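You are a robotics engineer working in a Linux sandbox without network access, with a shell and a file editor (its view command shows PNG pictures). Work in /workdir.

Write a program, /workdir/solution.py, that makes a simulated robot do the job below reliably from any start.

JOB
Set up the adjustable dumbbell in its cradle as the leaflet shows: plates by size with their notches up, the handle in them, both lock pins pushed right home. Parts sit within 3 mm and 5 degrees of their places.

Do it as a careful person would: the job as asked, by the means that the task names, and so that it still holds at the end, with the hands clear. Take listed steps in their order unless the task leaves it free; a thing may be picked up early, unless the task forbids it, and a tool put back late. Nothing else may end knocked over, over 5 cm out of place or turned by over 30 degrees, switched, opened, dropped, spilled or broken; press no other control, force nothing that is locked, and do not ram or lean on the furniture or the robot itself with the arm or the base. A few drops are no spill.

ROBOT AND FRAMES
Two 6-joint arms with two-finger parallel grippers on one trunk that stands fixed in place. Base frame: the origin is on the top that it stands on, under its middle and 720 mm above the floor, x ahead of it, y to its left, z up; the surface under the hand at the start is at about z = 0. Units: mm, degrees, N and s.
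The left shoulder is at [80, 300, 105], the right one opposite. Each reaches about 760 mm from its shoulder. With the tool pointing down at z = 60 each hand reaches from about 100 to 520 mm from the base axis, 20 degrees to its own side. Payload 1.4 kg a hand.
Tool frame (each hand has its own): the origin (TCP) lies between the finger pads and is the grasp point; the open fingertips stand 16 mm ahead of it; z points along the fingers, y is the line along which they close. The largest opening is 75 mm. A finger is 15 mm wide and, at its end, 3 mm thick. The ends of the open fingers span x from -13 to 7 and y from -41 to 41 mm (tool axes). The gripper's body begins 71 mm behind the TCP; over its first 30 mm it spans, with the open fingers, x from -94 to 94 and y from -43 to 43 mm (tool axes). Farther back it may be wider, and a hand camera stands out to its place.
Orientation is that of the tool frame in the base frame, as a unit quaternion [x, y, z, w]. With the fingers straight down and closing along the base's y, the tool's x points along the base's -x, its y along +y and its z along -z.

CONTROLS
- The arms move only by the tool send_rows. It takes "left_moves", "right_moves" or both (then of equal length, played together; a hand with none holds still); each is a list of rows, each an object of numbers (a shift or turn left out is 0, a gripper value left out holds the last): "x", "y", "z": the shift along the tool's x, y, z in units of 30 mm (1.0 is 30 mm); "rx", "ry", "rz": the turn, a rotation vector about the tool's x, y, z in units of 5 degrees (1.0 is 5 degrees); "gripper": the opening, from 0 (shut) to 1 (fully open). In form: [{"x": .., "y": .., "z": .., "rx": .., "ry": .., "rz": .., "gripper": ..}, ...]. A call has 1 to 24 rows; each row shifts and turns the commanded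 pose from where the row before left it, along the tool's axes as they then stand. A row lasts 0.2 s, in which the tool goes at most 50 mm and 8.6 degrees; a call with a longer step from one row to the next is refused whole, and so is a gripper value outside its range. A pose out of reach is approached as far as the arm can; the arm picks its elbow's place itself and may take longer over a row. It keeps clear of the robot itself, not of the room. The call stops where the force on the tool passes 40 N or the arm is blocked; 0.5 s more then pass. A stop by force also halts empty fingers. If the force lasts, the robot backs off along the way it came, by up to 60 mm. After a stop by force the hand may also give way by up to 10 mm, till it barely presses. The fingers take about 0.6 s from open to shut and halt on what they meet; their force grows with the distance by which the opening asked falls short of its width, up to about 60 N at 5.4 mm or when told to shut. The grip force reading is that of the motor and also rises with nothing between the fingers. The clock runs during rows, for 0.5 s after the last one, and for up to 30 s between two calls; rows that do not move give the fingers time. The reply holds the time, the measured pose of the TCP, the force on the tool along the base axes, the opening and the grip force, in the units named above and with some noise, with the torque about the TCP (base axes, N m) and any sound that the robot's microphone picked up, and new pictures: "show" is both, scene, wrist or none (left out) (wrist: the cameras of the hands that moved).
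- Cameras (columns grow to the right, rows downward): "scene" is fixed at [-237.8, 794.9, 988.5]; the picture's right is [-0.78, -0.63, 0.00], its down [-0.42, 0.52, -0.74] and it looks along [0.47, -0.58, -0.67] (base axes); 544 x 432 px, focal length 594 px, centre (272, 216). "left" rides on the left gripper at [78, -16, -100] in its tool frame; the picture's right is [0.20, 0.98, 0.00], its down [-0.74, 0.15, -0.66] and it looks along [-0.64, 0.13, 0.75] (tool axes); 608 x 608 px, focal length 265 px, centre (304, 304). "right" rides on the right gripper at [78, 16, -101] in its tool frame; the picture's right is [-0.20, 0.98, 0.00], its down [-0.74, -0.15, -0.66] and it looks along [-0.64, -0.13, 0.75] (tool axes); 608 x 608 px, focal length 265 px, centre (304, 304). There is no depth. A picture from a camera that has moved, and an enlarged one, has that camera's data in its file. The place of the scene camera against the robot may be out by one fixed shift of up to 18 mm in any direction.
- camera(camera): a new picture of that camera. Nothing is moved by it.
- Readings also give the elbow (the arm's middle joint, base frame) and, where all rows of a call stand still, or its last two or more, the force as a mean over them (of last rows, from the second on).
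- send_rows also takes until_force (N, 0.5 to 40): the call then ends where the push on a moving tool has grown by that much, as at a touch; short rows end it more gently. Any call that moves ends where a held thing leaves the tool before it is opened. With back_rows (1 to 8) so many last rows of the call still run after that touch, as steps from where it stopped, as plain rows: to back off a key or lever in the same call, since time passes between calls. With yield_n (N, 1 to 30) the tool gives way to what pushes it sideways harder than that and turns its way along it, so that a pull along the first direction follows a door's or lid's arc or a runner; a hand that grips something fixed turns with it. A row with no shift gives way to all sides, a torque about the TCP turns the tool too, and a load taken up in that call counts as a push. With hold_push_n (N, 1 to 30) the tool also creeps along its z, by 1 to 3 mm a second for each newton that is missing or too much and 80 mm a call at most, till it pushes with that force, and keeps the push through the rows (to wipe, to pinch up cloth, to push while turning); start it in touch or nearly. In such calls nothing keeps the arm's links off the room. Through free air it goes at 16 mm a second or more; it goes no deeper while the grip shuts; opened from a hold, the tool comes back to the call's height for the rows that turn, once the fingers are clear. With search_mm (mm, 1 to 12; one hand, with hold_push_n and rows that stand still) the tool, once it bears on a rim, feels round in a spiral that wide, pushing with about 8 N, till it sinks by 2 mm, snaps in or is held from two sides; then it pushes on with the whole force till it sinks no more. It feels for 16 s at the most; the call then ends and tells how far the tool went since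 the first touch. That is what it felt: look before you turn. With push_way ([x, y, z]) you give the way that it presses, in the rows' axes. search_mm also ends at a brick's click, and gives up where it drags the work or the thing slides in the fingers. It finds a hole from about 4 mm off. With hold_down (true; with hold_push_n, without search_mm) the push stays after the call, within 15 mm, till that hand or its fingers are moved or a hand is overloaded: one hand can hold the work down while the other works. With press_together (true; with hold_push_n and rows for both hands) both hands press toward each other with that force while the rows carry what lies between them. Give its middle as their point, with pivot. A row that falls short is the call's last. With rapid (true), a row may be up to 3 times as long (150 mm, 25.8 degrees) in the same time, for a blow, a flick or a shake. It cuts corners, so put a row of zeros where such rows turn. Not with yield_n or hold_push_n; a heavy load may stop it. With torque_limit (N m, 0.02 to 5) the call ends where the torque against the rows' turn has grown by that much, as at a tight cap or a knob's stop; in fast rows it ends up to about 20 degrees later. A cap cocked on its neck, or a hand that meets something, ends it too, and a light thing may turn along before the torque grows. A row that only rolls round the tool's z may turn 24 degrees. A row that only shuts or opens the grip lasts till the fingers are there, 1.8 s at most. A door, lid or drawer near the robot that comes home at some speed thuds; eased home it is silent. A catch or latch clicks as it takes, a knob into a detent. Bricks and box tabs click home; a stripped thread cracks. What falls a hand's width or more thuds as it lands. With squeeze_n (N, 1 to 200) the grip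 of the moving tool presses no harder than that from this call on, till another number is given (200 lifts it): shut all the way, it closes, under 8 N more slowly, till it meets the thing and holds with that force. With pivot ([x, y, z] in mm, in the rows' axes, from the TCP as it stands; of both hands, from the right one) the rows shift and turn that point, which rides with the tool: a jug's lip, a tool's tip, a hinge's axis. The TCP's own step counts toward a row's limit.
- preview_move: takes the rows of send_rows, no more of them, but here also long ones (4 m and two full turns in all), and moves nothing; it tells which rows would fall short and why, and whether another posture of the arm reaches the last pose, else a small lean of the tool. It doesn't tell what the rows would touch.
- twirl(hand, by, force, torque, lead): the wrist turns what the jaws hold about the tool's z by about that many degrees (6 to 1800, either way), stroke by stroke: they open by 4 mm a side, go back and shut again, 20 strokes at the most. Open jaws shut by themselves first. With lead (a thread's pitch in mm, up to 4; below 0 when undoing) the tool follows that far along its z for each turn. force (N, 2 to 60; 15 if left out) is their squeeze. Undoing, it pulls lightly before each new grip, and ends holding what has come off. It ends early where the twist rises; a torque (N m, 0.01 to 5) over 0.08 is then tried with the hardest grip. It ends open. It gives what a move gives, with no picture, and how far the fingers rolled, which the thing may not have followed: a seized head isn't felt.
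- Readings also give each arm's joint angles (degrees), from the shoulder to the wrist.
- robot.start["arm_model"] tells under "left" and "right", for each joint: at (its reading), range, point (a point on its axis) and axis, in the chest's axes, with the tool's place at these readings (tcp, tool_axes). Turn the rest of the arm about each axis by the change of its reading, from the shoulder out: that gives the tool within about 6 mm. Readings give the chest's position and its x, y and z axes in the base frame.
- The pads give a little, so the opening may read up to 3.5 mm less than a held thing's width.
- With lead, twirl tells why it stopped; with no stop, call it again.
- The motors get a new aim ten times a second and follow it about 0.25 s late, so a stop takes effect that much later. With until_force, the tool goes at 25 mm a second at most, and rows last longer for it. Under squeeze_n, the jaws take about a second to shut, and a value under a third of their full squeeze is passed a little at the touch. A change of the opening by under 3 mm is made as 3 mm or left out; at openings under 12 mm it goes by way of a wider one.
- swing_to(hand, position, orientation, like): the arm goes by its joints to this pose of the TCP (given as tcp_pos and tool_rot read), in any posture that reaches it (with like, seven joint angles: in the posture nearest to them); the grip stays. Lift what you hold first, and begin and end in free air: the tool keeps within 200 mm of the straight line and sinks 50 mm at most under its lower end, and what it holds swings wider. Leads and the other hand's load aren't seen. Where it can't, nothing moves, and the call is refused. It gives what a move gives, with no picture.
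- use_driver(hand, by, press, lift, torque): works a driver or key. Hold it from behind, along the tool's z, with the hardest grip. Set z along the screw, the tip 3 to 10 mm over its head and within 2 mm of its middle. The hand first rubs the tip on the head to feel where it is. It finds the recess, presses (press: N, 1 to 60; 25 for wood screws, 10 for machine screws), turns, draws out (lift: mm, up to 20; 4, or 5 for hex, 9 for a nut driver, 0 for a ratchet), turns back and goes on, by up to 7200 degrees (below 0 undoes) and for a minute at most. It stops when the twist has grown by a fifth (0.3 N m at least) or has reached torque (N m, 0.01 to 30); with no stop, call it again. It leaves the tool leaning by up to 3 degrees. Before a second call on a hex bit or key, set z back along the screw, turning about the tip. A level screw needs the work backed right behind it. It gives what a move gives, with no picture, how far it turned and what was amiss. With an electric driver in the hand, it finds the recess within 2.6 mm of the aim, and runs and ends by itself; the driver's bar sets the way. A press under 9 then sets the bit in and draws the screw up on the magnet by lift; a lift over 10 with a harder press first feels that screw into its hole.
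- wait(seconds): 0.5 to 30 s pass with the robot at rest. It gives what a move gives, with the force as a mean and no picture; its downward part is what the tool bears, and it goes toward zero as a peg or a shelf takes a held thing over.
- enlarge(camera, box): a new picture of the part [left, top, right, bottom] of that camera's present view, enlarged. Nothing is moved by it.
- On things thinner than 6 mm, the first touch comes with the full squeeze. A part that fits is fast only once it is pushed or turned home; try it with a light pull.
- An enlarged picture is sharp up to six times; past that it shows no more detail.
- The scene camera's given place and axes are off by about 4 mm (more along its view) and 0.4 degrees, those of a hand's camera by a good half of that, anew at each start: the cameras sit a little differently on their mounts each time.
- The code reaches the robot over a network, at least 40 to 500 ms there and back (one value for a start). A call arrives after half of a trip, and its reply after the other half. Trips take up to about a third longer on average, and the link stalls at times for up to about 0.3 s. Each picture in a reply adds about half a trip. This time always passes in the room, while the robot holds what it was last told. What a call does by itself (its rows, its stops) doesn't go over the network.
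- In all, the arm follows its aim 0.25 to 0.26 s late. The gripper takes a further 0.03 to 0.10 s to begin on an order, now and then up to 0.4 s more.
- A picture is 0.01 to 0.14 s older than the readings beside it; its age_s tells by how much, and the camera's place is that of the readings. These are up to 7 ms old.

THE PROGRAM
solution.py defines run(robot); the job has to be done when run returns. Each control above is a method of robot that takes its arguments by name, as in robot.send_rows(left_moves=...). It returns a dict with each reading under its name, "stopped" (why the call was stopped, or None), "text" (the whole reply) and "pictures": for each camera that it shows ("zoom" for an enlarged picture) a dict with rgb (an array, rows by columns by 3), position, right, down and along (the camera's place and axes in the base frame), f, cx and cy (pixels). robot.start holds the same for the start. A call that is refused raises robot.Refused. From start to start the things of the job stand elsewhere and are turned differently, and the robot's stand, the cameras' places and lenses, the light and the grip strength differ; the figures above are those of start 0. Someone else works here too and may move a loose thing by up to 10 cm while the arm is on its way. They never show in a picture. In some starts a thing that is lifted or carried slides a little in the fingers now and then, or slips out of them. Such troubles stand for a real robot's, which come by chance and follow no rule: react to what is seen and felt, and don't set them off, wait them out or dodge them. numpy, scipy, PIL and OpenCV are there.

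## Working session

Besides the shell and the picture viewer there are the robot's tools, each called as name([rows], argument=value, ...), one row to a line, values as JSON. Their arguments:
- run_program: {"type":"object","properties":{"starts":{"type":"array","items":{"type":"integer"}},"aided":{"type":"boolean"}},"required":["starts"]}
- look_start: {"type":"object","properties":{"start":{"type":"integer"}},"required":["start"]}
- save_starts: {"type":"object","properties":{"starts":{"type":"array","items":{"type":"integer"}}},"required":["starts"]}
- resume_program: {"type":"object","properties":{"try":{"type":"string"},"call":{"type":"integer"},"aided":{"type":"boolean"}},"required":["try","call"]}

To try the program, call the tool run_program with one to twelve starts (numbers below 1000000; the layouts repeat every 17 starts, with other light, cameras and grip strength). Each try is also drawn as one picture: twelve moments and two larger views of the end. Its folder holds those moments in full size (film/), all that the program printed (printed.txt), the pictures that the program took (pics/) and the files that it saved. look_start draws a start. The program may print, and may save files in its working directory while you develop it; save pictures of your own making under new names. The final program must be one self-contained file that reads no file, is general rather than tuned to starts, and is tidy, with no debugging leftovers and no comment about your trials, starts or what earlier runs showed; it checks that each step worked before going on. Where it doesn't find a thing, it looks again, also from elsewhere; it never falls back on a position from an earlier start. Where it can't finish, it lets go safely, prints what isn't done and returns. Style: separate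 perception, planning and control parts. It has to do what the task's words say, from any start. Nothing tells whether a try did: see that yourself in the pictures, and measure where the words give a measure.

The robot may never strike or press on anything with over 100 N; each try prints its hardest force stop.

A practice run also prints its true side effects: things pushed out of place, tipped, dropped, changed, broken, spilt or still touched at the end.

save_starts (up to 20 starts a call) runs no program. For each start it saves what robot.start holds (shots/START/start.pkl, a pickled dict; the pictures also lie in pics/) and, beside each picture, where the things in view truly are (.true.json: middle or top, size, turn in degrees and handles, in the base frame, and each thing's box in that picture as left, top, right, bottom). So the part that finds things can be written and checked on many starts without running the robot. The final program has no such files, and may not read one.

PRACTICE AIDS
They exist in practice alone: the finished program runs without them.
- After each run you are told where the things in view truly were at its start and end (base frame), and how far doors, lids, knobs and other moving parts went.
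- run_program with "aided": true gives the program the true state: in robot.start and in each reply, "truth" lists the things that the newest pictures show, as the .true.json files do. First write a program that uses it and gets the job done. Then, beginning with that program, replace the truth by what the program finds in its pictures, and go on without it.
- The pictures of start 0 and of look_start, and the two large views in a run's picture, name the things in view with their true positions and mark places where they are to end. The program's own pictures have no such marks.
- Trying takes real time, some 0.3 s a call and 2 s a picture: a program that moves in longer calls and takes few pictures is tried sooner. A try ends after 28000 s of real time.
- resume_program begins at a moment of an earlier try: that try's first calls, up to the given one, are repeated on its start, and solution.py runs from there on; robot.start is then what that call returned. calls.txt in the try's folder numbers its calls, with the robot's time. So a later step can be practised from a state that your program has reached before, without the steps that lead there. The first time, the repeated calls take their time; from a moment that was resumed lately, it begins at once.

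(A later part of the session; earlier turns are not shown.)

```bash
cd /workdir/dev; cat lg.sh lg2.sh summ.sh trace.py dbg.py x_drop.py q.py; ./lg.sh 044_start525 170 400 | tail -n 90
```

```text
#!/bin/bash
grep -h "^SCEN\|TROUBLE\|^ plan\|^ stray\|^DROP\|STOPPED" ../runs/$1/log.txt | grep -v "on purpose" | sed -e 's/array(//g; s/  */ /g; s/\[ /[/g; s/stopped in row.*limit at/F/; s/(the readings.*one//; s/.normal., //; s/ of the left//g' | cut -c1-${2:-175} | uniq | head -${3:-40}
#!/bin/bash
# lg2.sh run from-pattern nlines
grep -v "orient" ../runs/$1/log.txt | sed -e 's/array(//g; s/  */ /g; s/\[ /[/g' | cut -c1-${4:-165} | sed -n "/$2/,\$p" | head -${3:-60}
#!/bin/bash
for d in ../runs/$1_*; do echo "$(basename $d): $(grep -h '^END' $d/log.txt) | $(grep -h TROUBLE $d/log.txt | cut -c9-70 | head -${2:-6} | tr '\n' ';') $(grep -c Traceback $d/log.txt | grep -v '^0')"; done
# dev-only tracing
import time as _time,traceback as _tb
_run=run;_t0=_time.time();TR={}
def _wrap(o,name,after):
    f=getattr(o,name) if not isinstance(o,dict) else o[name]
    def g(*a,**k):
        r=f(*a,**k);after(r,*a,**k);return r
    if isinstance(o,dict): o[name]=g
    else: setattr(o,name,g)
NAMES={'red':'small','blue':'medium','black':'large','orange':'dumbbell handle','yellow':'lock pin'}
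def _C():
    if 'C' not in TR:
        b=inv(TR['work'].arms[1].calibration.base)[:3,3]
        if b[0]<100: return np.zeros(3)
        TR['C']=np.array([350,min((-20,-70,-120),key=lambda y:abs(y-b[1])),0.])
    return TR['C']
def _truth(shape,T):
    col=shape.pieces[0][1]
    if col not in NAMES or not robot.truth: return ''
    p=apply(T,[0,-37,0]) if col=='yellow' else T[:3,3]
    t=robot.near(NAMES[col],p+_C())
    return '' if not t else 'true-est %s y%s t%s'%((np.subtract(t['centre'],_C())-p).round(1),t.get('yaw'),t.get('tilt'))
_loc=locate
def locate(view,shape,*a,**k):
    f=_loc(view,shape,*a,**k);TR['fit']=f;TR['tried']=shape.pieces[0][1]=='grey';return f
def _sight(f,view,shape,guess,*a,**k):
    log('  sight',robot.n,shape.pieces[0][1],'%.2f'%f.support,f.count,tw(f.pose).round(1),_truth(shape,f.pose))
    TR['views'][-1][3].append((shape.pieces[0][1],f.pose,f.support))
_wrap(globals(),'sight',_sight)
def _look(v,a,*z): TR['views'].append([robot.n,a.side,(v.pose,a.width,a.calibration.mount),[]])
_wrap(Arm,'look',_look)
def _ori(r,a,v,*x,**k):
    log('  orient',robot.n,a.side[0],'%.2f'%TR['fit'].support,TR['fit'].count,'' if r else 'FAILED') if r or TR.pop('tried',0) else None;TR['tried']=0;TR['views'][-1][2]=(v.pose,a.width,a.calibration.mount)
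_wrap(Arm,'orient',_ori)
def _mv(ok,a,*s,**k):
    g=s[-1];log('  go',robot.n,a.side[0],g[:3,3].round(),'err',np.r_[a.tool[:3,3]-g[:3,3],tw(a.tool@inv(g))[3:]].round(1),'F',a.force,'w',a.width,'' if ok else 'STOPPED %s q %s'%(a.stopped,a.q.round()))
    if not ok: log(robot.last['text'][:300])
    for l in robot.last['text'].split('\n'):
        if 'sound' in l or 'heard' in l: log('   ',l)
_wrap(Arm,'move',_mv)
_wrap(Arm,'grip',lambda r,a,o,*x,**k:log('  grip',robot.n,o,a.width,[l for l in robot.last['text'].split('\n') if 'sound' in l or 'heard' in l] or ''))
_wrap(globals(),'find_all',lambda r,v,kind,*a:log(' found',kind.name,[tw(T).round().tolist() for T in r]))
def _stray(r,views,kind,near,known,seats): log(' stray',robot.n,kind.name,len(views),None if r is None else (tw(r).round(1),'normal',r[:3,1].round(2),'up',r[:3,2].round(2),_truth(kind.shape,r)))
_wrap(globals(),'find_stray',_stray)
_wrap(Workplace,'plan_rest',lambda r,w,a,t,gs,rs:log(' plan',len(gs),'grasp',tw(r[0].pose).round(),r[0].width,'tool',tw(r[0].tool(t.pose)).round(),'rest',tw(r[1]).round()))
_att=attempt
def attempt(rb,action):
    step=action.__self__;work=TR['work']
    key=getattr(step,'name','clear')+('' if action.__name__!='put_aside' else ' abandon')
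    if TR.get('skip') and key!=TR['skip']: work.seats.pop(step,0);return True
    if TR.get('skip') and TR.get('thing') is not None: step.thing=TR['thing'];work.hold and setattr(work.hold,'grasp',step.grasp)
    TR['skip']=None
    if STOP_AT and STOP_AT(key): raise Halt()
    def st():
        log('==',key,'call',robot.n,'t',robot.last.get('time'),'real %.0f'%(_time.time()-_t0))
        TR['states'][robot.n]=(key,_dump(work,step));TR['step']=step
        try: action()
        except Trouble as t: log('TROUBLE',robot.n,t);raise
    return _att(rb,st)
class Halt(Exception): pass
def _dump(w,step):
    h=w.hold;al=w.loose+w.lost;t=getattr(step,'thing',None)
    return pickle.dumps(dict(arms={e:(a.calibration.state,a.calibration.cov,a.calibration.nominal_mount,a.calibration.cradle,a.aim,a.bias,a.load) for e,a in w.arms.items()},
      pieces=w.cradle.pieces,loose=[(t.kind.name,t.pose,t.strayed,t in w.lost) for t in al],holders=[T for _,T in w.holders],thing=al.index(t) if t in al else None,busy=[a.side for a in w.busy],hold=h and (h.arm.side,al.index(h.thing),h.inhand)))
_init=Workplace.__init__
def _winit(w,r):
    _init(w,r);TR['work']=w
    if RESUME:
        key,d=pickle.load(open('/workdir/runs/%s/trace.pkl'%RESUME[0],'rb'))['states'][RESUME[1]];d=pickle.loads(d);TR['skip']=key;robot.n=RESUME[1]
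        if not isinstance(key,str):
            TR['skip']='seat a %s plate in slot %d of the %s end'%(key[1][0],key[1][2]+1,SIDE_NAMES[key[1][1]]) if key[0]=='seat_plate' else 'lay the handle in the plates' if key[0]=='seat_handle' else 'push the %s lock pin home'%SIDE_NAMES[key[1][0]]
            d['holders']=[at_height(levelled(T),0) for n,T in d['loose'] if 'plate' in n];d['loose']=[(n,T,False,False) for n,T in d['loose']];d['thing']=None
        for e,x in d['arms'].items():
            a=w.arms[e];c=a.calibration;c.state,c.cov,c.nominal_mount,c.cradle,a.aim,a.bias,a.load=x
        K={k.name:k for k in [HANDLE,PIN,*PLATES.values()]};A={a.side:a for a in w.arms.values()}
        w.cradle=Shape(d['pieces']);w.busy={A[s] for s in d['busy']};w.holders=[(RACK_CELL,T) for T in d['holders']];al=[]
        for n,T,s,l in d['loose']:
            t=Thing(K[n],T);t.strayed=s;al.append(t);(w.lost if l else w.loose).append(t)
        TR['thing']=None if d['thing'] is None else al[d['thing']]
        if d['hold']:
            s,k,H=d['hold'][:3];w.hold=Hold(A[s],al[k],Grasp(None,0,0));w.hold.inhand=H
Workplace.__init__=_winit
def run(r):
    global robot
    robot=Rec(r);TR.update(views=[],states={})
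    if RESUME: full_start(robot);robot.n=0
    try: _run(robot)
    except Halt: print('halted')
    except Exception: log(_tb.format_exc());raise
    finally:
        robot.save();pickle.dump(dict(views=TR['views'],states=TR['states']),open('trace.pkl','wb'))
        for a in TR['work'].arms.values(): log('cal',a.calibration.state[:18].round(1))
        log('END calls',robot.n,'t',robot.last.get('time'),'real %.0f'%(_time.time()-_t0))
import pickle,time as _time
np.set_printoptions(precision=2,suppress=True,linewidth=220)
LOG=open('log.txt','w')
def log(*a): print(*a,file=LOG,flush=True)
_N=[0]
def snap(view,bodies,tag='',s=1):
    img=cv2.resize(np.uint8(255*(view.rgb[:,:,::-1]/255.)**.7),None,fx=s,fy=s,interpolation=cv2.INTER_CUBIC)
    for k,(sh,T) in enumerate(bodies):
        col=[(0,255,0),(0,255,255),(255,0,255)][min(k,2)]
        for u in view.pixels(apply(T,visible_edges(view,sh,T,bodies[:k]+bodies[k+1:],4).points)): cv2.circle(img,tuple(int(x) for x in ((u+.5)*s-.5)*16),9,col,-1,cv2.LINE_AA,4)
    _N[0]+=1;cv2.putText(img,tag,(4,600*s),0,.5,(0,255,255));cv2.imwrite('s%03d.jpg'%_N[0],img,[1,92])
def tw(T): return to_twist(T)
def truths(reply,name):
    t=reply.get('truth') or []
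    if isinstance(t,dict): t=t.get('things',[])
    return [x for x in t if name in x['name']]
class Rec:
    """records calls"""
    def __init__(s,robot):
        s.r=robot;s.start=robot.start;s.Refused=robot.Refused;s.calls=[];s.last=robot.start;s.truth=robot.start.get('truth');s.n=0
    def __getattr__(s,name):
        f=getattr(s.r,name)
        def g(**k):
            o=f(**k);s.n+=1;s.last=o
            if o.get('pictures'): s.truth=o.get('truth')
            s.calls.append((s.n,name,k,{a:b for a,b in o.items() if a not in('pictures','text')},s.note));return o
        return g
    note=None
    def save(s): pickle.dump((s.calls,{a:b for a,b in s.start.items() if a!='pictures'}),open('calls.pkl','wb'))
    def near(s,name,p):
        t=truths({'truth':s.truth},name)
        if not t: return None
        t=min(t,key=lambda t:np.linalg.norm(np.subtract(t['centre'],p)));return t
def full_start(robot):
    st=dict(robot.start);st['pictures']=dict(st.get('pictures') or {})
    for h in('left','right'):
        if h not in st['pictures']: st['pictures'][h]=robot.camera(camera=h)['pictures'][h]
    robot.start=st
# dev only: fault injection. Scenarios are popped from /workdir/dev/queue
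import random as _rd,os as _os
SC={}
for _f in sorted(_os.listdir('/workdir/dev/queue')):
    try: _os.rename('/workdir/dev/queue/'+_f,'/workdir/dev/queue_done/'+_f)
    except OSError: continue
    SC=eval(open('/workdir/dev/queue_done/'+_f).read());break
log('SCENARIO',SC)
def _hit(s,what):
    for k,v in SC.items():
        if k in s.name and v[0]==what and not getattr(s,'hit',0): s.hit=1;return v[1:] or (0,)
def _letgo(s,op):
    log('DROP',robot.n,tw(s.thing.pose).round());s.arm.grip(op);robot.wait(seconds=1)
    h=s.work.hold;s.work.hold=None;s.arm.bear();s.work.lose(h.thing,'was dropped on purpose')
def _patch(C,op):
    lift,fetch=C.lift,C.fetch
    def lift2(s):
        a=_hit(s,'drop')
        if not a: return lift(s)
        here=s.thing.pose
        s.work.carry(shift(z=min(25,a[0][2]))@here,shift(*a[0][:3])@here@turn(*a[0][3:]),pace=20 if C is PlateFitting else 12);_letgo(s,op)
    def fetch2(s):
        a=_hit(s,'believe')
        if a: s.thing.pose=shift(*a[0][:3])@s.thing.pose@turn(*a[0][3:]);s.thing.strayed=a[1]
        return fetch(s)
    put=C.put_in
    def put2(s):
        a=_hit(s,'late')
        if a:
            if C is PinFitting: s.measure()
            if C is HandleFitting: s.work.travel(s.work.arms[-s.side],hand_pose((0,-s.side*235,215),90*s.side,35,18),FULL_OPENING)
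            if C is not PinFitting: s.work.carry(at_height(shift(*a[0][:3])@s.place,s.thing.pose[2,3]),pace=15)
            s.work.carry(shift(*a[0][:3])@s.place@turn(*a[0][3:]),pace=15);_letgo(s,op)
        return put(s)
    C.lift,C.fetch,C.put_in=lift2,fetch2,put2
_patch(PlateFitting,16);_patch(HandleFitting,40);_patch(PinFitting,34)
import sys,os,glob
for f in glob.glob('/workdir/dev/queue*/*'): os.remove(f)
for k,s in enumerate(sys.argv[1:]): eval(s);open('/workdir/dev/queue/%02d'%k,'w').write(s)
SCENARIO {'2': ('late', (-10, -20, 75, 0, -12, 0)), 'handle': ('late', (0, 0, 105, 0, 0, 0))}
DROP 223 [-11. 75. 138. -0. -12. -0.]
 stray 235 black plate 3 None
 stray 237 black plate 4 None
 stray 239 black plate 5 None
 stray 241 black plate 5 None
 stray 243 black plate 5 None
 stray 245 black plate 5 None
 stray 247 black plate 5 None
 stray 249 black plate 5 None
 stray 251 black plate 5 None
 stray 253 black plate 5 None
 stray 255 black plate 5 None
 stray 257 black plate 5 None
TROUBLE 301 the black plate was not found
 stray 311 black plate 3 None
 stray 313 black plate 4 None
 stray 315 black plate 5 None
 stray 317 black plate 5 None
 stray 319 black plate 5 None
 stray 321 black plate 5 None
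 stray 323 black plate 5 None
 stray 325 black plate 5 None
 stray 327 black plate 5 None
 stray 329 black plate 5 None
 stray 331 black plate 5 None
 stray 333 black plate 5 None
 stray 335 black plate 5 None
 stray 337 black plate 5 None
 go 354 l [-336. 20. 146.] err [43.4 44.2 13. -7.4 17.6 -34.9] F [1. 1.8 -1. ] w 26.5 STOPPED out of reach q [82. -4. 100. 83. 90. 88.]
TROUBLE 354 the left arm did not get there (out of reach)
 go 355 l [-336. 20. 146.] err [43. 44.2 13. -7.4 17.6 -35.1] F [0.5 0.4 -0.7] w 26.5 STOPPED out of reach q [82. -4. 100. 83. 90. 88.]
TROUBLE 355 the left arm did not get there (out of reach)
 go 356 l [-336. 20. 146.] err [42.9 44.2 13. -7.4 17.6 -35.1] F [0.1 0.3 -0.7] w 26.5 STOPPED out of reach q [82. -4. 100. 83. 90. 88.]
TROUBLE 356 the left arm did not get there (out of reach)
 go 357 l [-336. 20. 146.] err [42.9 44.1 13.1 -7.4 17.6 -35.1] F [0.1 0.5 -0.8] w 26.5 STOPPED out of reach q [82. -4. 100. 83. 90. 88.]
TROUBLE 357 the left arm did not get there (out of reach)
 go 358 l [-336. 20. 146.] err [42.9 44.1 13.1 -7.5 17.6 -35.1] F [0.1 0.1 -0.6] w 26.5 STOPPED out of reach q [82. -4. 100. 83. 90. 88.]
TROUBLE 358 the left arm did not get there (out of reach)
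 go 359 l [-336. 20. 146.] err [42.9 44.1 13.1 -7.5 17.6 -35.1] F [0.6 0.7 -0.8] w 26.5 STOPPED out of reach q [82. -4. 100. 83. 90. 88.]
TROUBLE 359 the left arm did not get there (out of reach)
 go 360 l [-336. 20. 146.] err [42.9 44. 13.1 -7.5 17.6 -35.1] F [0.4 0.1 0. ] w 26.5 STOPPED out of reach q [82. -4. 100. 83. 90. 88.]
TROUBLE 360 the left arm did not get there (out of reach)
 go 361 l [-336. 20. 146.] err [42.9 44. 13.2 -7.5 17.6 -35.1] F [-0.2 1.1 -1.6] w 26.5 STOPPED out of reach q [82. -4. 100. 83. 90. 88.]
TROUBLE 361 the left arm did not get there (out of reach)
 go 362 l [-336. 20. 146.] err [42.7 44.2 13.3 -7.5 17.6 -35.1] F [0.9 -0.1 -0.7] w 26.5 STOPPED out of reach q [82. -4. 100. 83. 90. 88.]
TROUBLE 362 the left arm did not get there (out of reach)
 go 363 l [-336. 20. 146.] err [42.7 44.2 13.3 -7.5 17.6 -35.1] F [0. 0.4 -0.1] w 26.5 STOPPED out of reach q [82. -4. 100. 83. 90. 88.]
TROUBLE 363 the left arm did not get there (out of reach)
 go 364 l [-336. 20. 146.] err [42.7 44.2 13.3 -7.5 17.6 -35.1] F [-0.2 0.6 -1. ] w 26.5 STOPPED out of reach q [82. -4. 100. 83. 90. 88.]
TROUBLE 364 the left arm did not get there (out of reach)
```

```bash
cd /workdir/dev; cat src/c_vision.py src/d_finding.py
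```

```text
# ---------------------------------------------------------------------------------------------
# Perception: fitting shapes to the edges in a picture.
# ---------------------------------------------------------------------------------------------

Edges = namedtuple('Edges', 'points directions contrast')    # in the shape's own frame
Fit = namedtuple('Fit', 'pose cov support count')             # pose in the camera's frame


class View:
    """One picture with its camera's data."""

    def __init__(self, picture):
        self.rgb = np.ascontiguousarray(picture['rgb'])
        self.f = float(picture['f'])
        self.centre = np.array([picture['cx'], picture['cy']], float) - 0.5
        axes = np.c_[picture['right'], picture['down'], picture['along']]
        self.reported = pose(picture['position'], Rotation.from_matrix(axes).as_matrix())
        self.size = np.array(self.rgb.shape[1::-1])
        self.pose, self.doubt = self.reported, np.zeros((6, 6))     # the camera's place, once it is better known
        self.fingers, self.shares = [], None
        self.wary = False                # whether only those edges count that a shadow can't mimic or shift
        self.free = np.ones(self.rgb.shape[:2], bool)
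        self.tone = np.log(cv2.GaussianBlur(self.rgb.astype(np.float32), (0, 0), 0.7) + 12)

    def pixels(self, points):
        return points[..., :2] / np.maximum(points[..., 2:], 1e-3) * self.f + self.centre

    def rays(self, pixels):
        return np.c_[(pixels - self.centre) / self.f, np.ones(len(pixels))]

    def across(self, points, directions):
        """Unit vectors in the picture at right angles to the edges."""
        along = self.pixels(points + 0.1 * directions) - self.pixels(points)
        along /= np.linalg.norm(along, axis=-1, keepdims=True) + 1e-12
        return along[..., ::-1] * [-1, 1]

    def sees(self, points):
        px = self.pixels(points)
        inside = (points[:, 2] > 20) & (px > 4).all(1) & (px < self.size - 5).all(1)
        inside[inside] = self.free[px[inside, 1].astype(int), px[inside, 0].astype(int)]
        return inside

    def cover(self, *point_sets, margin=1):
        """The part of the picture that the hulls of these sets of points cover."""
        mask = np.zeros(self.free.shape, np.uint8)
        for points in point_sets:
            hull = cv2.convexHull(np.int32(np.clip(self.pixels(points), -5000, 5000)))
            cv2.fillConvexPoly(mask, hull, 1)
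            cv2.polylines(mask, [hull], True, 1, 2 * margin)
        return mask > 0

    def outline(self, bodies, margin, colours=COLOURS):
        """The part of the picture that these bodies cover with their pieces of these colours."""
        pieces = [apply(T, corners) for shape, T in bodies for corners, colour in shape.pieces if colour in colours]
        return self.cover(*[corners for corners in pieces if corners[:, 2].min() > 10], margin=margin)

    def add_hand(self, tool, opening):
        """Notes the fingers and rules out their body; tool is the tool's pose in the camera's frame."""
        self.fingers = finger_bodies(tool, opening)
        body = [(x, y, z) for x in (-94, 0) for y in (-80, 80) for z in (-55, -120)]
        self.free &= ~self.cover(apply(tool, body), margin=5)

    def dull(self, points):
        """Within this hull, darkens all that stands out from a plain ground, so that glints make no edges."""
        ground = np.log(cv2.medianBlur(self.rgb, 61).astype(np.float32) + 12)
        strange = np.clip(np.linalg.norm(self.tone - ground, axis=2) / 0.15 - 0.4, 0, 1) * self.cover(points)
        self.tone += strange[..., None] * (ground - 0.5 - self.tone)


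def seen_from(view, bodies):
    return [(shape, inv(view.pose) @ T) for shape, T in bodies]


def read_at(image, pixels):
    px = pixels.astype(np.float32)
    return cv2.remap(image, px[..., 0], px[..., 1], cv2.INTER_LINEAR, borderMode=cv2.BORDER_REPLICATE)


def trace_bodies(bodies, rays):
    depth, normal = np.full(len(rays), np.inf), np.zeros((len(rays), 3))
    tone = np.tile(np.log(COLOURS['table']), (len(rays), 1))
    ways = rays / np.linalg.norm(rays, axis=1)[:, None]
    for shape, T in bodies:
        passing = np.flatnonzero(np.linalg.norm(np.cross(ways, apply(T, shape.middle)), axis=1) < shape.radius)
        if len(passing):
            d, n, t = shape.trace(T, rays[passing])
            nearer = d < depth[passing]
            hit = passing[nearer]
            depth[hit], normal[hit], tone[hit] = d[nearer], n[nearer], t[nearer]
    return depth, normal, tone


def visible_edges(view, shape, T, others, spacing):
    """The edge points that should show, each with the step in tone expected across it."""
    points, directions = shape.edge_points(spacing)
    bodies = [(shape, T), *others, *view.fingers]
    P = apply(T, points)
    stretch = np.linalg.norm(np.cross(P, directions @ T[:3, :3].T), axis=1) / np.linalg.norm(P, axis=1)
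    keep = np.flatnonzero(view.sees(P) & (np.arange(len(P)) * 0.618 % 1 < 1.2 * stretch))     # evenly in the picture
    P = apply(T, points[keep])
    front = trace_bodies(bodies, P / P[:, 2:])[0] > P[:, 2] - 0.3
    keep, P = keep[front], P[front]
    across = view.across(P, directions[keep] @ T[:3, :3].T)
    up = -view.reported[:3, :3].T @ [0, 0, -1]
    tones, lights, clear = [], [], np.ones(len(P), bool)
    for side in (-1, 1):
        rays = view.rays(view.pixels(P) + side * across * 0.25 * view.f / P[:, 2:])
        depth, normal, tone = trace_bodies(bodies, rays)
        behind = np.minimum(depth - P[:, 2], 15)
        adjoining = np.abs(((rays * (P[:, 2] + behind)[:, None] - P) * normal).sum(1)) < 0.05
        behind[adjoining & np.isfinite(depth)] = 0
        lights.append(np.where(np.isfinite(depth), 0.35 * (normal @ up) - 0.015 * np.maximum(behind - 2, 0), 0.35))
        tones.append(tone)
        clear &= behind > -3
    contrast = tones[1] - tones[0] + (lights[1] - lights[0])[:, None]
    clear &= np.linalg.norm(contrast, axis=1) > 0.25
    if view.wary:
        clear &= (tones[0] != tones[1]).any(1) & (np.abs(apply(view.pose, P)[:, 2]) > 3.5)
        tint = contrast - contrast.mean(1, keepdims=True)
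        contrast = np.where(np.linalg.norm(tint, axis=1, keepdims=True) > 0.5, tint, contrast)
    return Edges(points[keep[clear]], directions[keep[clear]], contrast[clear])


def nearest_edges(view, edges, T, reach):
    """For each edge point: the offset to the picture's edge, its weight and its rate with T's twist."""
    P = apply(T, edges.points)
    across = view.across(P, edges.directions @ T[:3, :3].T)
    steps = np.arange(-reach - 1.5, reach + 1.6, 0.5)
    line = view.pixels(P)[:, None] + steps[:, None] * across[:, None]
    along = (across[:, ::-1] * [1, -1])[:, None]
    profile = sum(read_at(view.tone, line + k * along) for k in (-1.5, 0, 1.5)) / 3
    way = edges.contrast / np.linalg.norm(edges.contrast, axis=1)[:, None]
    profile = np.einsum('nkc,nc->nk', profile, way)
    slope, steps = profile[:, 2:] - profile[:, :-2], steps[1:-1]
    inner = slope[:, 1:-1]
    peaks = (inner >= slope[:, :-2]) & (inner > slope[:, 2:]) & (inner > 0)
    merit = np.where(peaks, inner * np.exp(-(steps[1:-1] / reach) ** 2), 0)
    row, best = np.arange(len(P)), merit.argmax(1) + 1
    a, b, c = slope[row, best - 1], slope[row, best], slope[row, best + 1]
    offset = steps[best] + 0.25 * np.clip((a - c) / np.minimum(a - 2 * b + c, -1e-6), -1, 1)
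    weight = np.where(merit.max(1) > 0, np.clip((b - 0.02) / 0.08, 0, 1), 0)
    pull = np.c_[across, -(across * P[:, :2]).sum(1) / P[:, 2]] * view.f / P[:, 2:] @ T[:3, :3]
    return offset, weight, np.c_[pull, np.cross(edges.points, pull) * RAD]


EDGE_NOISE = 2.0     # px; far above a single point's scatter, as neighbours err together


def refine(view, shape, T, prior, cov, others, reaches, spacing=3.0):
    """Pulls the pose T onto the picture's edges, held by the prior pose and its covariance."""
    hold = np.linalg.inv(cov)
    for k, reach in enumerate(reaches):
        if k % 2 == 0:
            edges = visible_edges(view, shape, T, others, spacing)
        if len(edges.points) < 12:
            return Fit(T, cov, 0.0, 0)
        offset, weight, rate = nearest_edges(view, edges, T, reach)
        away, step = to_twist(inv(prior) @ T), np.zeros(6)
        for _ in range(6):
            w = weight / (1 + ((offset - rate @ step) / (0.4 * reach)) ** 2) ** 2 / EDGE_NOISE ** 2
            information = rate.T @ (rate * w[:, None]) + hold
            step = np.linalg.solve(information, rate.T @ (w * offset) - hold @ away)
        T = T @ from_twist(step)
    support = np.mean(weight * np.exp(-((offset - rate @ step) / 1.2) ** 2))
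    return Fit(T, np.linalg.inv(information), float(support), len(offset))


def search(view, edges, T, cov, rng, keep):
    """Poses drawn round T, bred on ever sharper pictures; returns the best few that differ."""
    root = np.linalg.cholesky(cov)
    P = apply(T, edges.points)
    across = view.across(P, edges.directions @ T[:3, :3].T)
    strength = np.linalg.norm(edges.contrast, axis=1)
    rate = nearest_edges(view, edges, T, 1)[2] @ root
    reach = np.sqrt((rate ** 2).sum(1).mean())
    stiffness = rate.T @ rate / len(rate)
    draws = rng.standard_normal((6000, 6)) * 1.2
    for blur in [b for b in (16, 11, 8, 5.5, 4, 2.8) if b < reach / 2] + [2, 1.4]:
        odds = strength ** (3 if blur > 3 else 1)
        use = rng.choice(len(P), 140, p=odds / odds.sum())
        twists = draws @ root.T
        turned = Rotation.from_rotvec(twists[:, 3:], degrees=True).as_matrix()
        moved = edges.points[use] @ turned.transpose(0, 2, 1) + twists[:, None, :3]
        px = view.pixels(apply(T, moved))
        image = cv2.GaussianBlur(view.tone, (0, 0), 0.6 * blur)
        step = read_at(image, px + 0.8 * blur * across[use]) - read_at(image, px - 0.8 * blur * across[use])
        along = np.einsum('pnc,nc->pn', step, edges.contrast[use] / strength[use, None])
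        astray = np.sqrt(np.maximum((step ** 2).sum(2) - along ** 2, 0))
        inside = ((px > 0) & (px < view.size)).all(2)
        agreement = np.tanh(2 * (along - 0.7 * astray) / strength[use]) * inside
        merit = agreement.mean(1) - 0.004 * (draws ** 2).sum(1)
        best = draws[np.argsort(-merit)[:60]]
        jitter = np.linalg.cholesky(np.linalg.inv(stiffness / (0.7 * blur) ** 2 + 4 * np.eye(6)))
        draws = np.vstack([best, best[rng.integers(60, size=2400)] + rng.standard_normal((2400, 6)) @ jitter.T])
    chosen = []
    for draw in best:
        if all((draw - other) @ stiffness @ (draw - other) > 9 for other in chosen):
            chosen.append(draw)
    return [T @ from_twist(root @ draw) for draw in chosen[:keep]]


def locate(view, shape, prior, cov, others=(), enough=0.6, tries=2):
    """Where a shape lies in the camera's frame, given a prior pose and the covariance of its twist."""
    best = refine(view, shape, prior, prior, cov, others, (5, 4, 3, 2, 2))
    rng = np.random.default_rng(0)
    for _ in range(tries):
        if best.support >= enough:
            break
        edges = visible_edges(view, shape, prior, others, 3.0)
        if len(edges.points) < 12:
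            break
        for start in search(view, edges, prior, cov, rng, 3):
            fit = refine(view, shape, start, prior, cov, others, (5, 4, 3, 3, 2, 2))
            best = max(best, fit, key=lambda f: f.support)
    return best


def sight(view, shape, guess, cov, others=(), enough=0.5):
    """Like locate, but all poses are given in the frame that the view's pose is given in."""
    fit = locate(view, shape, inv(view.pose) @ guess, cov, seen_from(view, others), enough)
    return fit._replace(pose=view.pose @ fit.pose)


def sight_held_pin(view, guess, grip_point):
    """Fits a pin over the bare bench. It may have swung in the fingers, which shows by where its shaft ends."""
    swings = from_twist(np.outer(np.arange(20, -20, -0.1), [0, 0, 0, 1, 0, 0]))

    def swung(T):
        poses = T @ shift(y=grip_point) @ swings @ shift(y=-grip_point)
        tones = read_at(view.tone, view.pixels(apply(inv(view.pose) @ poses, [(0, -PIN_LENGTH, 1.6)]))).mean(2)
        return poses[np.cumsum(np.percentile(tones, 90) - 0.25 - tones).argmax()]

    view.dull(apply(inv(view.pose) @ guess, box_corners((0, -65, 0), (14, 57, 0))))
    first = sight(view, PIN.shape, guess, spread(2, 3, 3, 1.5, 0.1, 1.5), enough=0.42)
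    second = sight(view, PIN.shape, swung(first.pose), spread(1, 0.5), enough=0)
    return second._replace(pose=swung(second.pose)) if second.support > first.support - 0.05 else first
# ---------------------------------------------------------------------------------------------
# Perception: finding things anywhere on the bench by their colours and outlines.
# ---------------------------------------------------------------------------------------------

# How each colour shows against the bench, in log tones: lightness and its spread, tint (r, g, b) and its spread.
LOOKS = dict(table=(-0.1, 0.3, (-0.01, 0, 0.01), 0.04), wood=(-1.0, 0.5, (0.16, -0.01, -0.15), 0.07),
             grey=(-0.85, 0.4, (-0.095, -0.03, 0.125), 0.045), black=(-1.35, 0.35, (-0.06, -0.03, 0.09), 0.05),
             steel=(-0.3, 0.35, (-0.1, -0.02, 0.12), 0.04), red=(-1.1, 0.45, (0.5, -0.3, -0.2), 0.14),
             blue=(-1.1, 0.45, (-0.44, -0.12, 0.56), 0.12), orange=(-0.75, 0.3, (0.7, -0.05, -0.65), 0.12),
             yellow=(-0.6, 0.3, (0.47, 0.33, -0.8), 0.16))
NEUTRALS = ('grey', 'black', 'steel')


def ground_tone(view):
    """The tone of the bench, taken from the lighter part of what lies below the camera."""
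    pixels = np.indices(view.free.shape)[::-1, ::4, ::4].reshape(2, -1).T
    rays = view.rays(pixels)
    downward = rays @ view.reported[2, :3] < -0.45 * np.linalg.norm(rays, axis=1)
    tones = view.tone[::4, ::4].reshape(-1, 3)[downward & view.free[::4, ::4].ravel()]
    light = tones.mean(1)
    return np.median(tones[(light >= np.percentile(light, 60)) & (light <= np.percentile(light, 90))], axis=0)


def colour_shares(view):
    """For each colour, a map of how likely each pixel is to show it."""
    tone = view.tone - ground_tone(view)
    light = tone.mean(2)
    tint = tone - light[..., None]
    odds = {colour: np.exp(-((light - mean) / sigma) ** 2 / 2 - ((tint - hue) ** 2).sum(2) / blur ** 2 / 2) / blur
            for colour, (mean, sigma, hue, blur) in LOOKS.items()}
    total = sum(odds.values()) + 0.1
    shares = {colour: share / total for colour, share in odds.items()}
    neutral = sum(shares[colour] for colour in NEUTRALS)
    return dict(shares, grey=neutral, steel=neutral, black=shares['black'] + 0.8 * shares['grey'])


class Evidence:
    """Maps of what speaks for (1) or against (-1) each colour of a kind; 0 where something known is in the way."""

    def __init__(self, view, kind, known, may_hide=False):
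        view.shares = shares = view.shares or colour_shares(view)
        self.view, self.kind, self.maps = view, kind, {}
        clear = view.free & ~view.outline(view.fingers, 6)
        doubtful = may_hide and view.outline(seen_from(view, known), 1)
        for colour in {colour for _, colour in kind.blocks.pieces}:
            taken = view.outline(seen_from(view, known), 1, NEUTRALS if colour in NEUTRALS else [colour])
            against = np.where(doubtful, 0.12, 0.4) * (1 - shares[colour]) + 0.6 * shares['table']
            if may_hide and colour == 'steel':
                against = -0.2 * shares['table']        # turned oddly, it mirrors the bench
            self.maps[colour] = np.float32((shares[colour] * ~taken - against) * clear)

    def nearby(self, places):
        """How much of the kind's main colour shows round each of these places."""
        points = apply(inv(self.view.pose), places)
        px = np.clip(self.view.pixels(points), 0, self.view.size - 1).astype(int)
        share = cv2.blur(np.maximum(self.maps[self.kind.colour], 0), (31, 31))
        return share[px[:, 1], px[:, 0]] * self.view.sees(points)

    def sampled(self, poses):
        """A quick measure for many poses: the mean evidence at points within the thing."""
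        points, colours = self.kind.blocks.inner_points
        points = apply(inv(self.view.pose) @ poses, points)
        px = self.view.pixels(points)
        inside = ((px > 0) & (px < self.view.size - 1)).all(2) & (points[..., 2] > 20)
        values = np.zeros(inside.shape, np.float32)
        for colour, evidence in self.maps.items():
            values[:, colours == colour] = read_at(evidence, px[:, colours == colour])
        return (values * inside).mean(1)

    def summed(self, poses):
        """For each pose, the sum of the evidence within the thing's outline, and that outline's area."""
        poses, sums, areas = inv(self.view.pose) @ poses, np.zeros(len(poses)), np.zeros(len(poses))
        for colour, evidence in self.maps.items():
            pieces = [np.int32(np.clip(self.view.pixels(apply(poses, corners)), -3000, 3000) + 0.5)
                      for corners, shade in self.kind.blocks.pieces if shade == colour]
            corners = np.concatenate(pieces, axis=1)
            low, high = np.maximum(corners.min(1), 0), np.minimum(corners.max(1) + 1, self.view.size)
            for k in np.flatnonzero((high > low).all(1)):
                patch = evidence[low[k, 1]:high[k, 1], low[k, 0]:high[k, 0]]
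                mask = np.zeros(patch.shape, np.uint8)
                for piece in pieces:
                    cv2.fillConvexPoly(mask, cv2.convexHull(piece[k] - low[k]), 1)
                area = cv2.countNonZero(mask)
                sums[k] += cv2.mean(patch, mask)[0] * area
                areas[k] += area
        return sums, areas

    def mean(self, T):
        total, area = self.summed(T[None])
        return total[0] / max(area[0], 1)


def breed(merit_of, poses, sigmas, rounds=8, brood=160):
    """Improves on the poses by ever smaller random shifts and turns (along the bench's axes); returns the best."""
    rng, merit = np.random.default_rng(0), merit_of(poses)
    for k in range(rounds):
        best = np.argsort(-merit)[:max(3, 16 - 2 * k)]
        parents = poses[rng.choice(best, brood)]
        steps = rng.standard_normal((brood, 6)) * sigmas * 0.78 ** k * (rng.random((brood, 6)) < 0.7)
        children = from_twist(steps * [0, 0, 0, 1, 1, 1]) @ parents
        children[:, :3, 3] = parents[:, :3, 3] + steps[:, :3]
        poses, merit = np.concatenate([poses[best], children]), np.r_[merit[best], merit_of(children)]
    return poses[merit.argmax()]


def likely_poses(evidence, places, count):
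    """The best few resting poses of a kind, starting from the given places on the bench."""
    kind = evidence.kind
    places = np.c_[places, np.full(len(places), kind.height)]
    places = places[evidence.nearby(places) > 0.06][:30000]
    if not len(places):
        return []
    yaws = [yaw for yaw in np.arange(-180, 180, 7.5) if np.allclose(kind.plainest(turn(z=yaw)), turn(z=yaw))]
    poses = np.array([from_twist(np.c_[places, np.tile([0, 0, yaw], (len(places), 1))]) for yaw in yaws])
    fitting = np.array([evidence.sampled(turned) for turned in poses])
    poses, fitting = poses[fitting > 0.1], fitting[fitting > 0.1]
    found = []
    while len(found) < count and len(poses):
        near = np.linalg.norm(poses[:, :2, 3] - poses[fitting.argmax(), :2, 3], axis=1) < kind.shape.radius * 0.7
        starts = poses[near][np.argsort(-fitting[near])[:300]]
        found.append(breed(lambda tried: evidence.summed(tried)[0], starts, [7, 7, 0, 0, 0, 7]))
        poses, fitting = poses[~near], fitting[~near]
    return sorted(found, key=lambda T: -evidence.summed(T[None])[0][0])


def confirm(evidence, guess, known, tilt=1.0):
    """The thing's pose if its edges and its colours bear the guess out, else None."""
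    if evidence.mean(guess) < 0.12:
        return None
    view = evidence.view
    cov = carried(inv(guess), view.doubt) + spread(3, 3, 2.5, tilt, tilt, 3)
    fit = sight(view, evidence.kind.shape, guess, cov, known, enough=0.4)
    return fit.pose if fit.support > 0.33 and fit.count > 25 and evidence.mean(fit.pose) > 0.15 else None


def find_near(view, kind, guess, slack, known, strayed):
    """The pose of a thing that should lie about at the guess, or None. One that has strayed may be tilted."""
    evidence = Evidence(view, kind, known, strayed)
    guess = breed(lambda tried: evidence.summed(tried)[0], guess[None], [slack, slack, 0, 0, 0, 0.7 * slack], 6, 100)
    return confirm(evidence, guess, known, 3.0 if strayed else 1.0)


def find_all(view, kind, places, known):
    """Poses of things of a kind that rest on the bench in view, other than the known bodies."""
    known, found = list(known), []
    for guess in likely_poses(Evidence(view, kind, known), places, 5):
        place = confirm(Evidence(view, kind, known), guess, known)
        if place is not None:
            found.append(place)
            known.append((kind.shape, place))
    return found


STRAY_PLACES = np.mgrid[-400:301:10, -300:301:10, 5:130:10].reshape(3, -1).T.astype(float)


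def mean_evidence(evidences, T):
    """How well several views together bear out a pose, and the thing's area in each."""
    sums, areas = np.hstack([evidence.summed(T[None]) for evidence in evidences])
    return sums.sum() / max(areas.sum(), 1), areas


def likely_stray(evidences, places, odds):
    """The pose, turned in any way, that fits the colours in all views best near these places."""
    kind, rng = evidences[0].kind, np.random.default_rng(0)
    hull = kind.shape.corners[ConvexHull(kind.shape.corners).vertices]

    def unburied(poses):
        poses[:, 2, 3] -= np.minimum(apply(poses, hull)[..., 2].min(1), 0)
        return poses

    def quick(poses):
        return sum(evidence.sampled(unburied(poses)) for evidence in evidences)

    def exact(poses):
        return sum(evidence.summed(unburied(poses))[0] for evidence in evidences)

    turns = Rotation.from_quat(rng.standard_normal((8000, 4))).as_rotvec(degrees=True)
    poses = from_twist(np.c_[rng.choice(places, len(turns), p=odds / odds.sum()), turns])
    guess = breed(quick, poses, np.repeat([10, 14], 3), 8, 1500)
    guess = breed(exact, guess @ EIGHT_ROLLS, np.repeat([7, 10], 3))
    return breed(exact, guess @ EIGHT_ROLLS, np.repeat([3, 4], 3), 6, 100)


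def best_shown(views, shape, poses, known):
    """Of these poses, the one that the edges in the views bear out best; in doubt, the most upright."""
    def merit(T):
        fits = [refine(view, shape, guess, guess, spread(1.5, 1.5), seen_from(view, known), (4, 3, 2))
                for view in views for guess in [inv(view.pose) @ T]]
        return np.average([fit.support for fit in fits], weights=[fit.count + 1 for fit in fits]) + 0.025 * T[2, 2]
    return max(poses, key=merit)


def pin_rests(guess):
    """The guess, and how else a pin may lie or stand with its knob there: its shaft is too shiny to tell by colour."""
    x, y, _ = apply(guess, [0, KNOB_LENGTH / 2, 0])
    turns = [turn(x=-90)] + [turn(z=yaw) @ turn(x=5) for yaw in range(0, 360, 6)]
    return [PIN.plainest(guess)] + [shift(x, y, KNOB_RADIUS) @ T @ shift(y=-KNOB_LENGTH / 2) for T in turns]


def roll_by_hole(view, handle):
    """The handle's pose, rolled to where a hole shows in its collar. One that faces down hides behind the bar."""
    face = np.sign(apply(inv(handle), view.pose[:3, 3])[1]) * COLLAR_FACE
    rings = [lathed([(face, radius)], 12) - [0, 0, HOLE_DROP] for radius in (2, 7.5)]

    def darkness(T):
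        inner, outer = read_at(view.tone, view.pixels(apply(inv(view.pose) @ T, rings))).mean(2)
        return np.percentile(outer, 20) - np.percentile(inner, 30)
    best = max(handle @ EIGHT_ROLLS, key=darkness)
    return best if darkness(best) > 0.35 else handle


def settled(shape, place, known):
    """The pose in which a thing rests on the bench by itself, if there is one close by and free; else the given one."""
    rests = []
    for normal in ConvexHull(shape.corners).equations[:, :3] @ place[:3, :3].T:
        if normal[2] < -np.cos(13 * RAD):
            rest = pose(place[:3, 3], (turn(*np.cross(normal, [0, 0, -1]) / RAD) @ place)[:3, :3])
            rests.append(shift(z=-lowest([(shape, rest)])) @ rest)
    rest = min(rests, key=lambda T: apply(T, shape.middle)[2], default=None)
    if rest is not None and abs(rest[2, 3] - place[2, 3]) < 8 and gap([(shape, rest)], known) > -1:
        return rest
    return shift(z=max(0, -lowest([(shape, place)]))) @ place


def confirm_stray(evidences, place, known):
    """The pose as the edges in the best views give it, if two of them and the colours bear it out; else None.

    Black hardly stands out from the cradle, so with very clear edges the colours need only not speak against it.
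    """
    kind, cov, witnesses, least = evidences[0].kind, spread(4, 5), 0, 0.2
    for k in np.argsort(mean_evidence(evidences, place)[1])[-3:]:
        doubt = carried(inv(place), evidences[k].view.doubt)
        fit = sight(evidences[k].view, kind.shape, place, cov + doubt, known, enough=0.4)
        if fit.support > 0.3 and fit.count > 25:
            place, cov, witnesses = fit.pose, fit.cov + doubt + spread(1, 1), witnesses + 1
            least = -0.03 if fit.support > 0.65 and fit.count > 60 else least
    if witnesses < 2 or mean_evidence(evidences, place)[0] < least:
        return None
    if kind in PLATES.values():
        place = best_shown([evidence.view for evidence in evidences], kind.shape, place @ EIGHT_ROLLS, known)
    else:
        place = max(place @ EIGHT_ROLLS, key=lambda T: T[2, 2])
    return settled(kind.blocks, kind.plainest(place), known)


def find_stray(views, kind, near, known, seats):
    """The pose of a thing that may have dropped into one of the seats or lie in any way round a place, or None."""
    evidences = [Evidence(view, kind, known, True) for view in views]
    for seat in seats:
        place = confirm_stray(evidences, seat, known)
        if place is not None:
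            return place
    places = STRAY_PLACES + [near[0], near[1], 0]
    votes = np.sort([evidence.nearby(places) for evidence in evidences], axis=0)[:-1].sum(0)
    for _ in range(3):
        if votes.max() > 0.1:
            close = np.linalg.norm(places - places[votes.argmax()], axis=1) < 50
            guess = likely_stray(evidences, places[close], votes[close] ** 2)
            guess = best_shown(views, kind.shape, pin_rests(guess), known) if kind is PIN else guess
            place = confirm_stray(evidences, guess, known)
            if place is not None:
                return place
            votes[close] = 0
    return None
```

```bash
cd /workdir/dev; grep -v orient ../runs/044_start525/log.txt | sed -e 's/array(//g; s/  */ /g; s/\[ /[/g' | cut -c1-210 | sed -n '/stray 337/,$p' | head -40; grep -A3 "go 354" ../runs/044_start525/log.txt | cut -c1-400
```

```text
 stray 337 black plate 5 None
 go 338 l [84. 275. 180.] err [-0.8 -2.7 -3.4 0. 0.5 0.3] F [-1.5 -0.7 -0.8] w 75.1 
 found red plate []
 found blue plate []
 found black plate []
 go 340 l [93. 369. 180.] err [4.1 -0.1 1.3 -0.1 -0.3 -0.7] F [-1.2 -0.5 0.6] w 75.1 
 found red plate []
 found blue plate []
 found black plate []
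 go 342 l [6. 260. 175.] err [-2.8 0.2 -0.2 0.1 0.1 0.4] F [0.6 0.8 -0.1] w 75.1 
 found red plate []
 found blue plate []
 found black plate []
 go 344 l [-103. 270. 166.] err [-0.2 -1.3 0.6 -0.4 -0.2 -0.3] F [1.2 -0.2 -0.1] w 75.1 
 found red plate []
 found blue plate []
 found black plate []
 go 346 l [-132. 73. 166.] err [-0.1 1.5 -1.2 0.5 0.3 -0.1] F [-1. 1.6 -1.8] w 75.1 
 found red plate []
 found blue plate []
 sight 347 black 0.30 89 [-289.2 -411. 57.4 0.1 0. -60.8] true-est [394.2 41. -0.4] y-90.0 t0
 sight 347 black 0.29 94 [-292. -424.8 55.2 -0.1 -0. -57.9] true-est [397. 54.8 1.8] y-90.0 t0
 sight 347 black 0.23 87 [-287.4 -398.7 57.3 -0. -0. -62.8] true-est [392.4 28.7 -0.3] y-90.0 t0
 sight 347 black 0.29 88 [-289.1 -443.8 57.3 0. 0.1 -59.5] true-est [394.1 73.8 -0.3] y-90.0 t0
 sight 347 black 0.20 99 [-281.6 -345.4 56.6 -0.1 -0.1 50.8] true-est [386.6 -24.6 0.4] y-90.0 t0
 found black plate []
 go 348 l [-194. 152. 165.] err [0.6 0.7 0.2 0.2 -0.4 -0. ] F [0.4 -1.1 1.1] w 75.1 
 found red plate []
 found blue plate []
 found black plate []
 go 350 l [54. 72. 190.] err [2.5 1.7 0.3 0.2 -0.2 0. ] F [-1.7 1.3 -0.5] w 75.1 
 found red plate []
 found blue plate []
 found black plate []
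 go 352 l [-71. 304. 170.] err [-0.1 -0.4 0.5 -0. -0.1 0.3] F [1. -0.1 1.1] w 75.1 
 found red plate []
 found blue plate []
 sight 353 black 0.21 17 [-248.2 308.3 57. 0. -0. 83.7] true-est [247.2 -211.3 5. ] y-90.0 t0
 sight 353 black 0.51 42 [-317.6 35.3 57.9 -0. 0.1 39.9] true-est [317.6 -36.3 -35.9] y-89.0 t82
 found black plate [[-318.0, 35.0, 58.0, -0.0, 0.0, 40.0]]
  go 354 l [-336.   20.  146.] err [ 43.4  44.2  13.   -7.4  17.6 -34.9] F [ 1.   1.8 -1. ] w 26.5 STOPPED out of reach q [ 82.  -4. 100.  83.  90.  88.]
time: 848.5
left_tcp_pos: [54.2, 43.3, 161.2]
left_tool_rot: [-0.058, 0.998, -0.008, 0.004]
```

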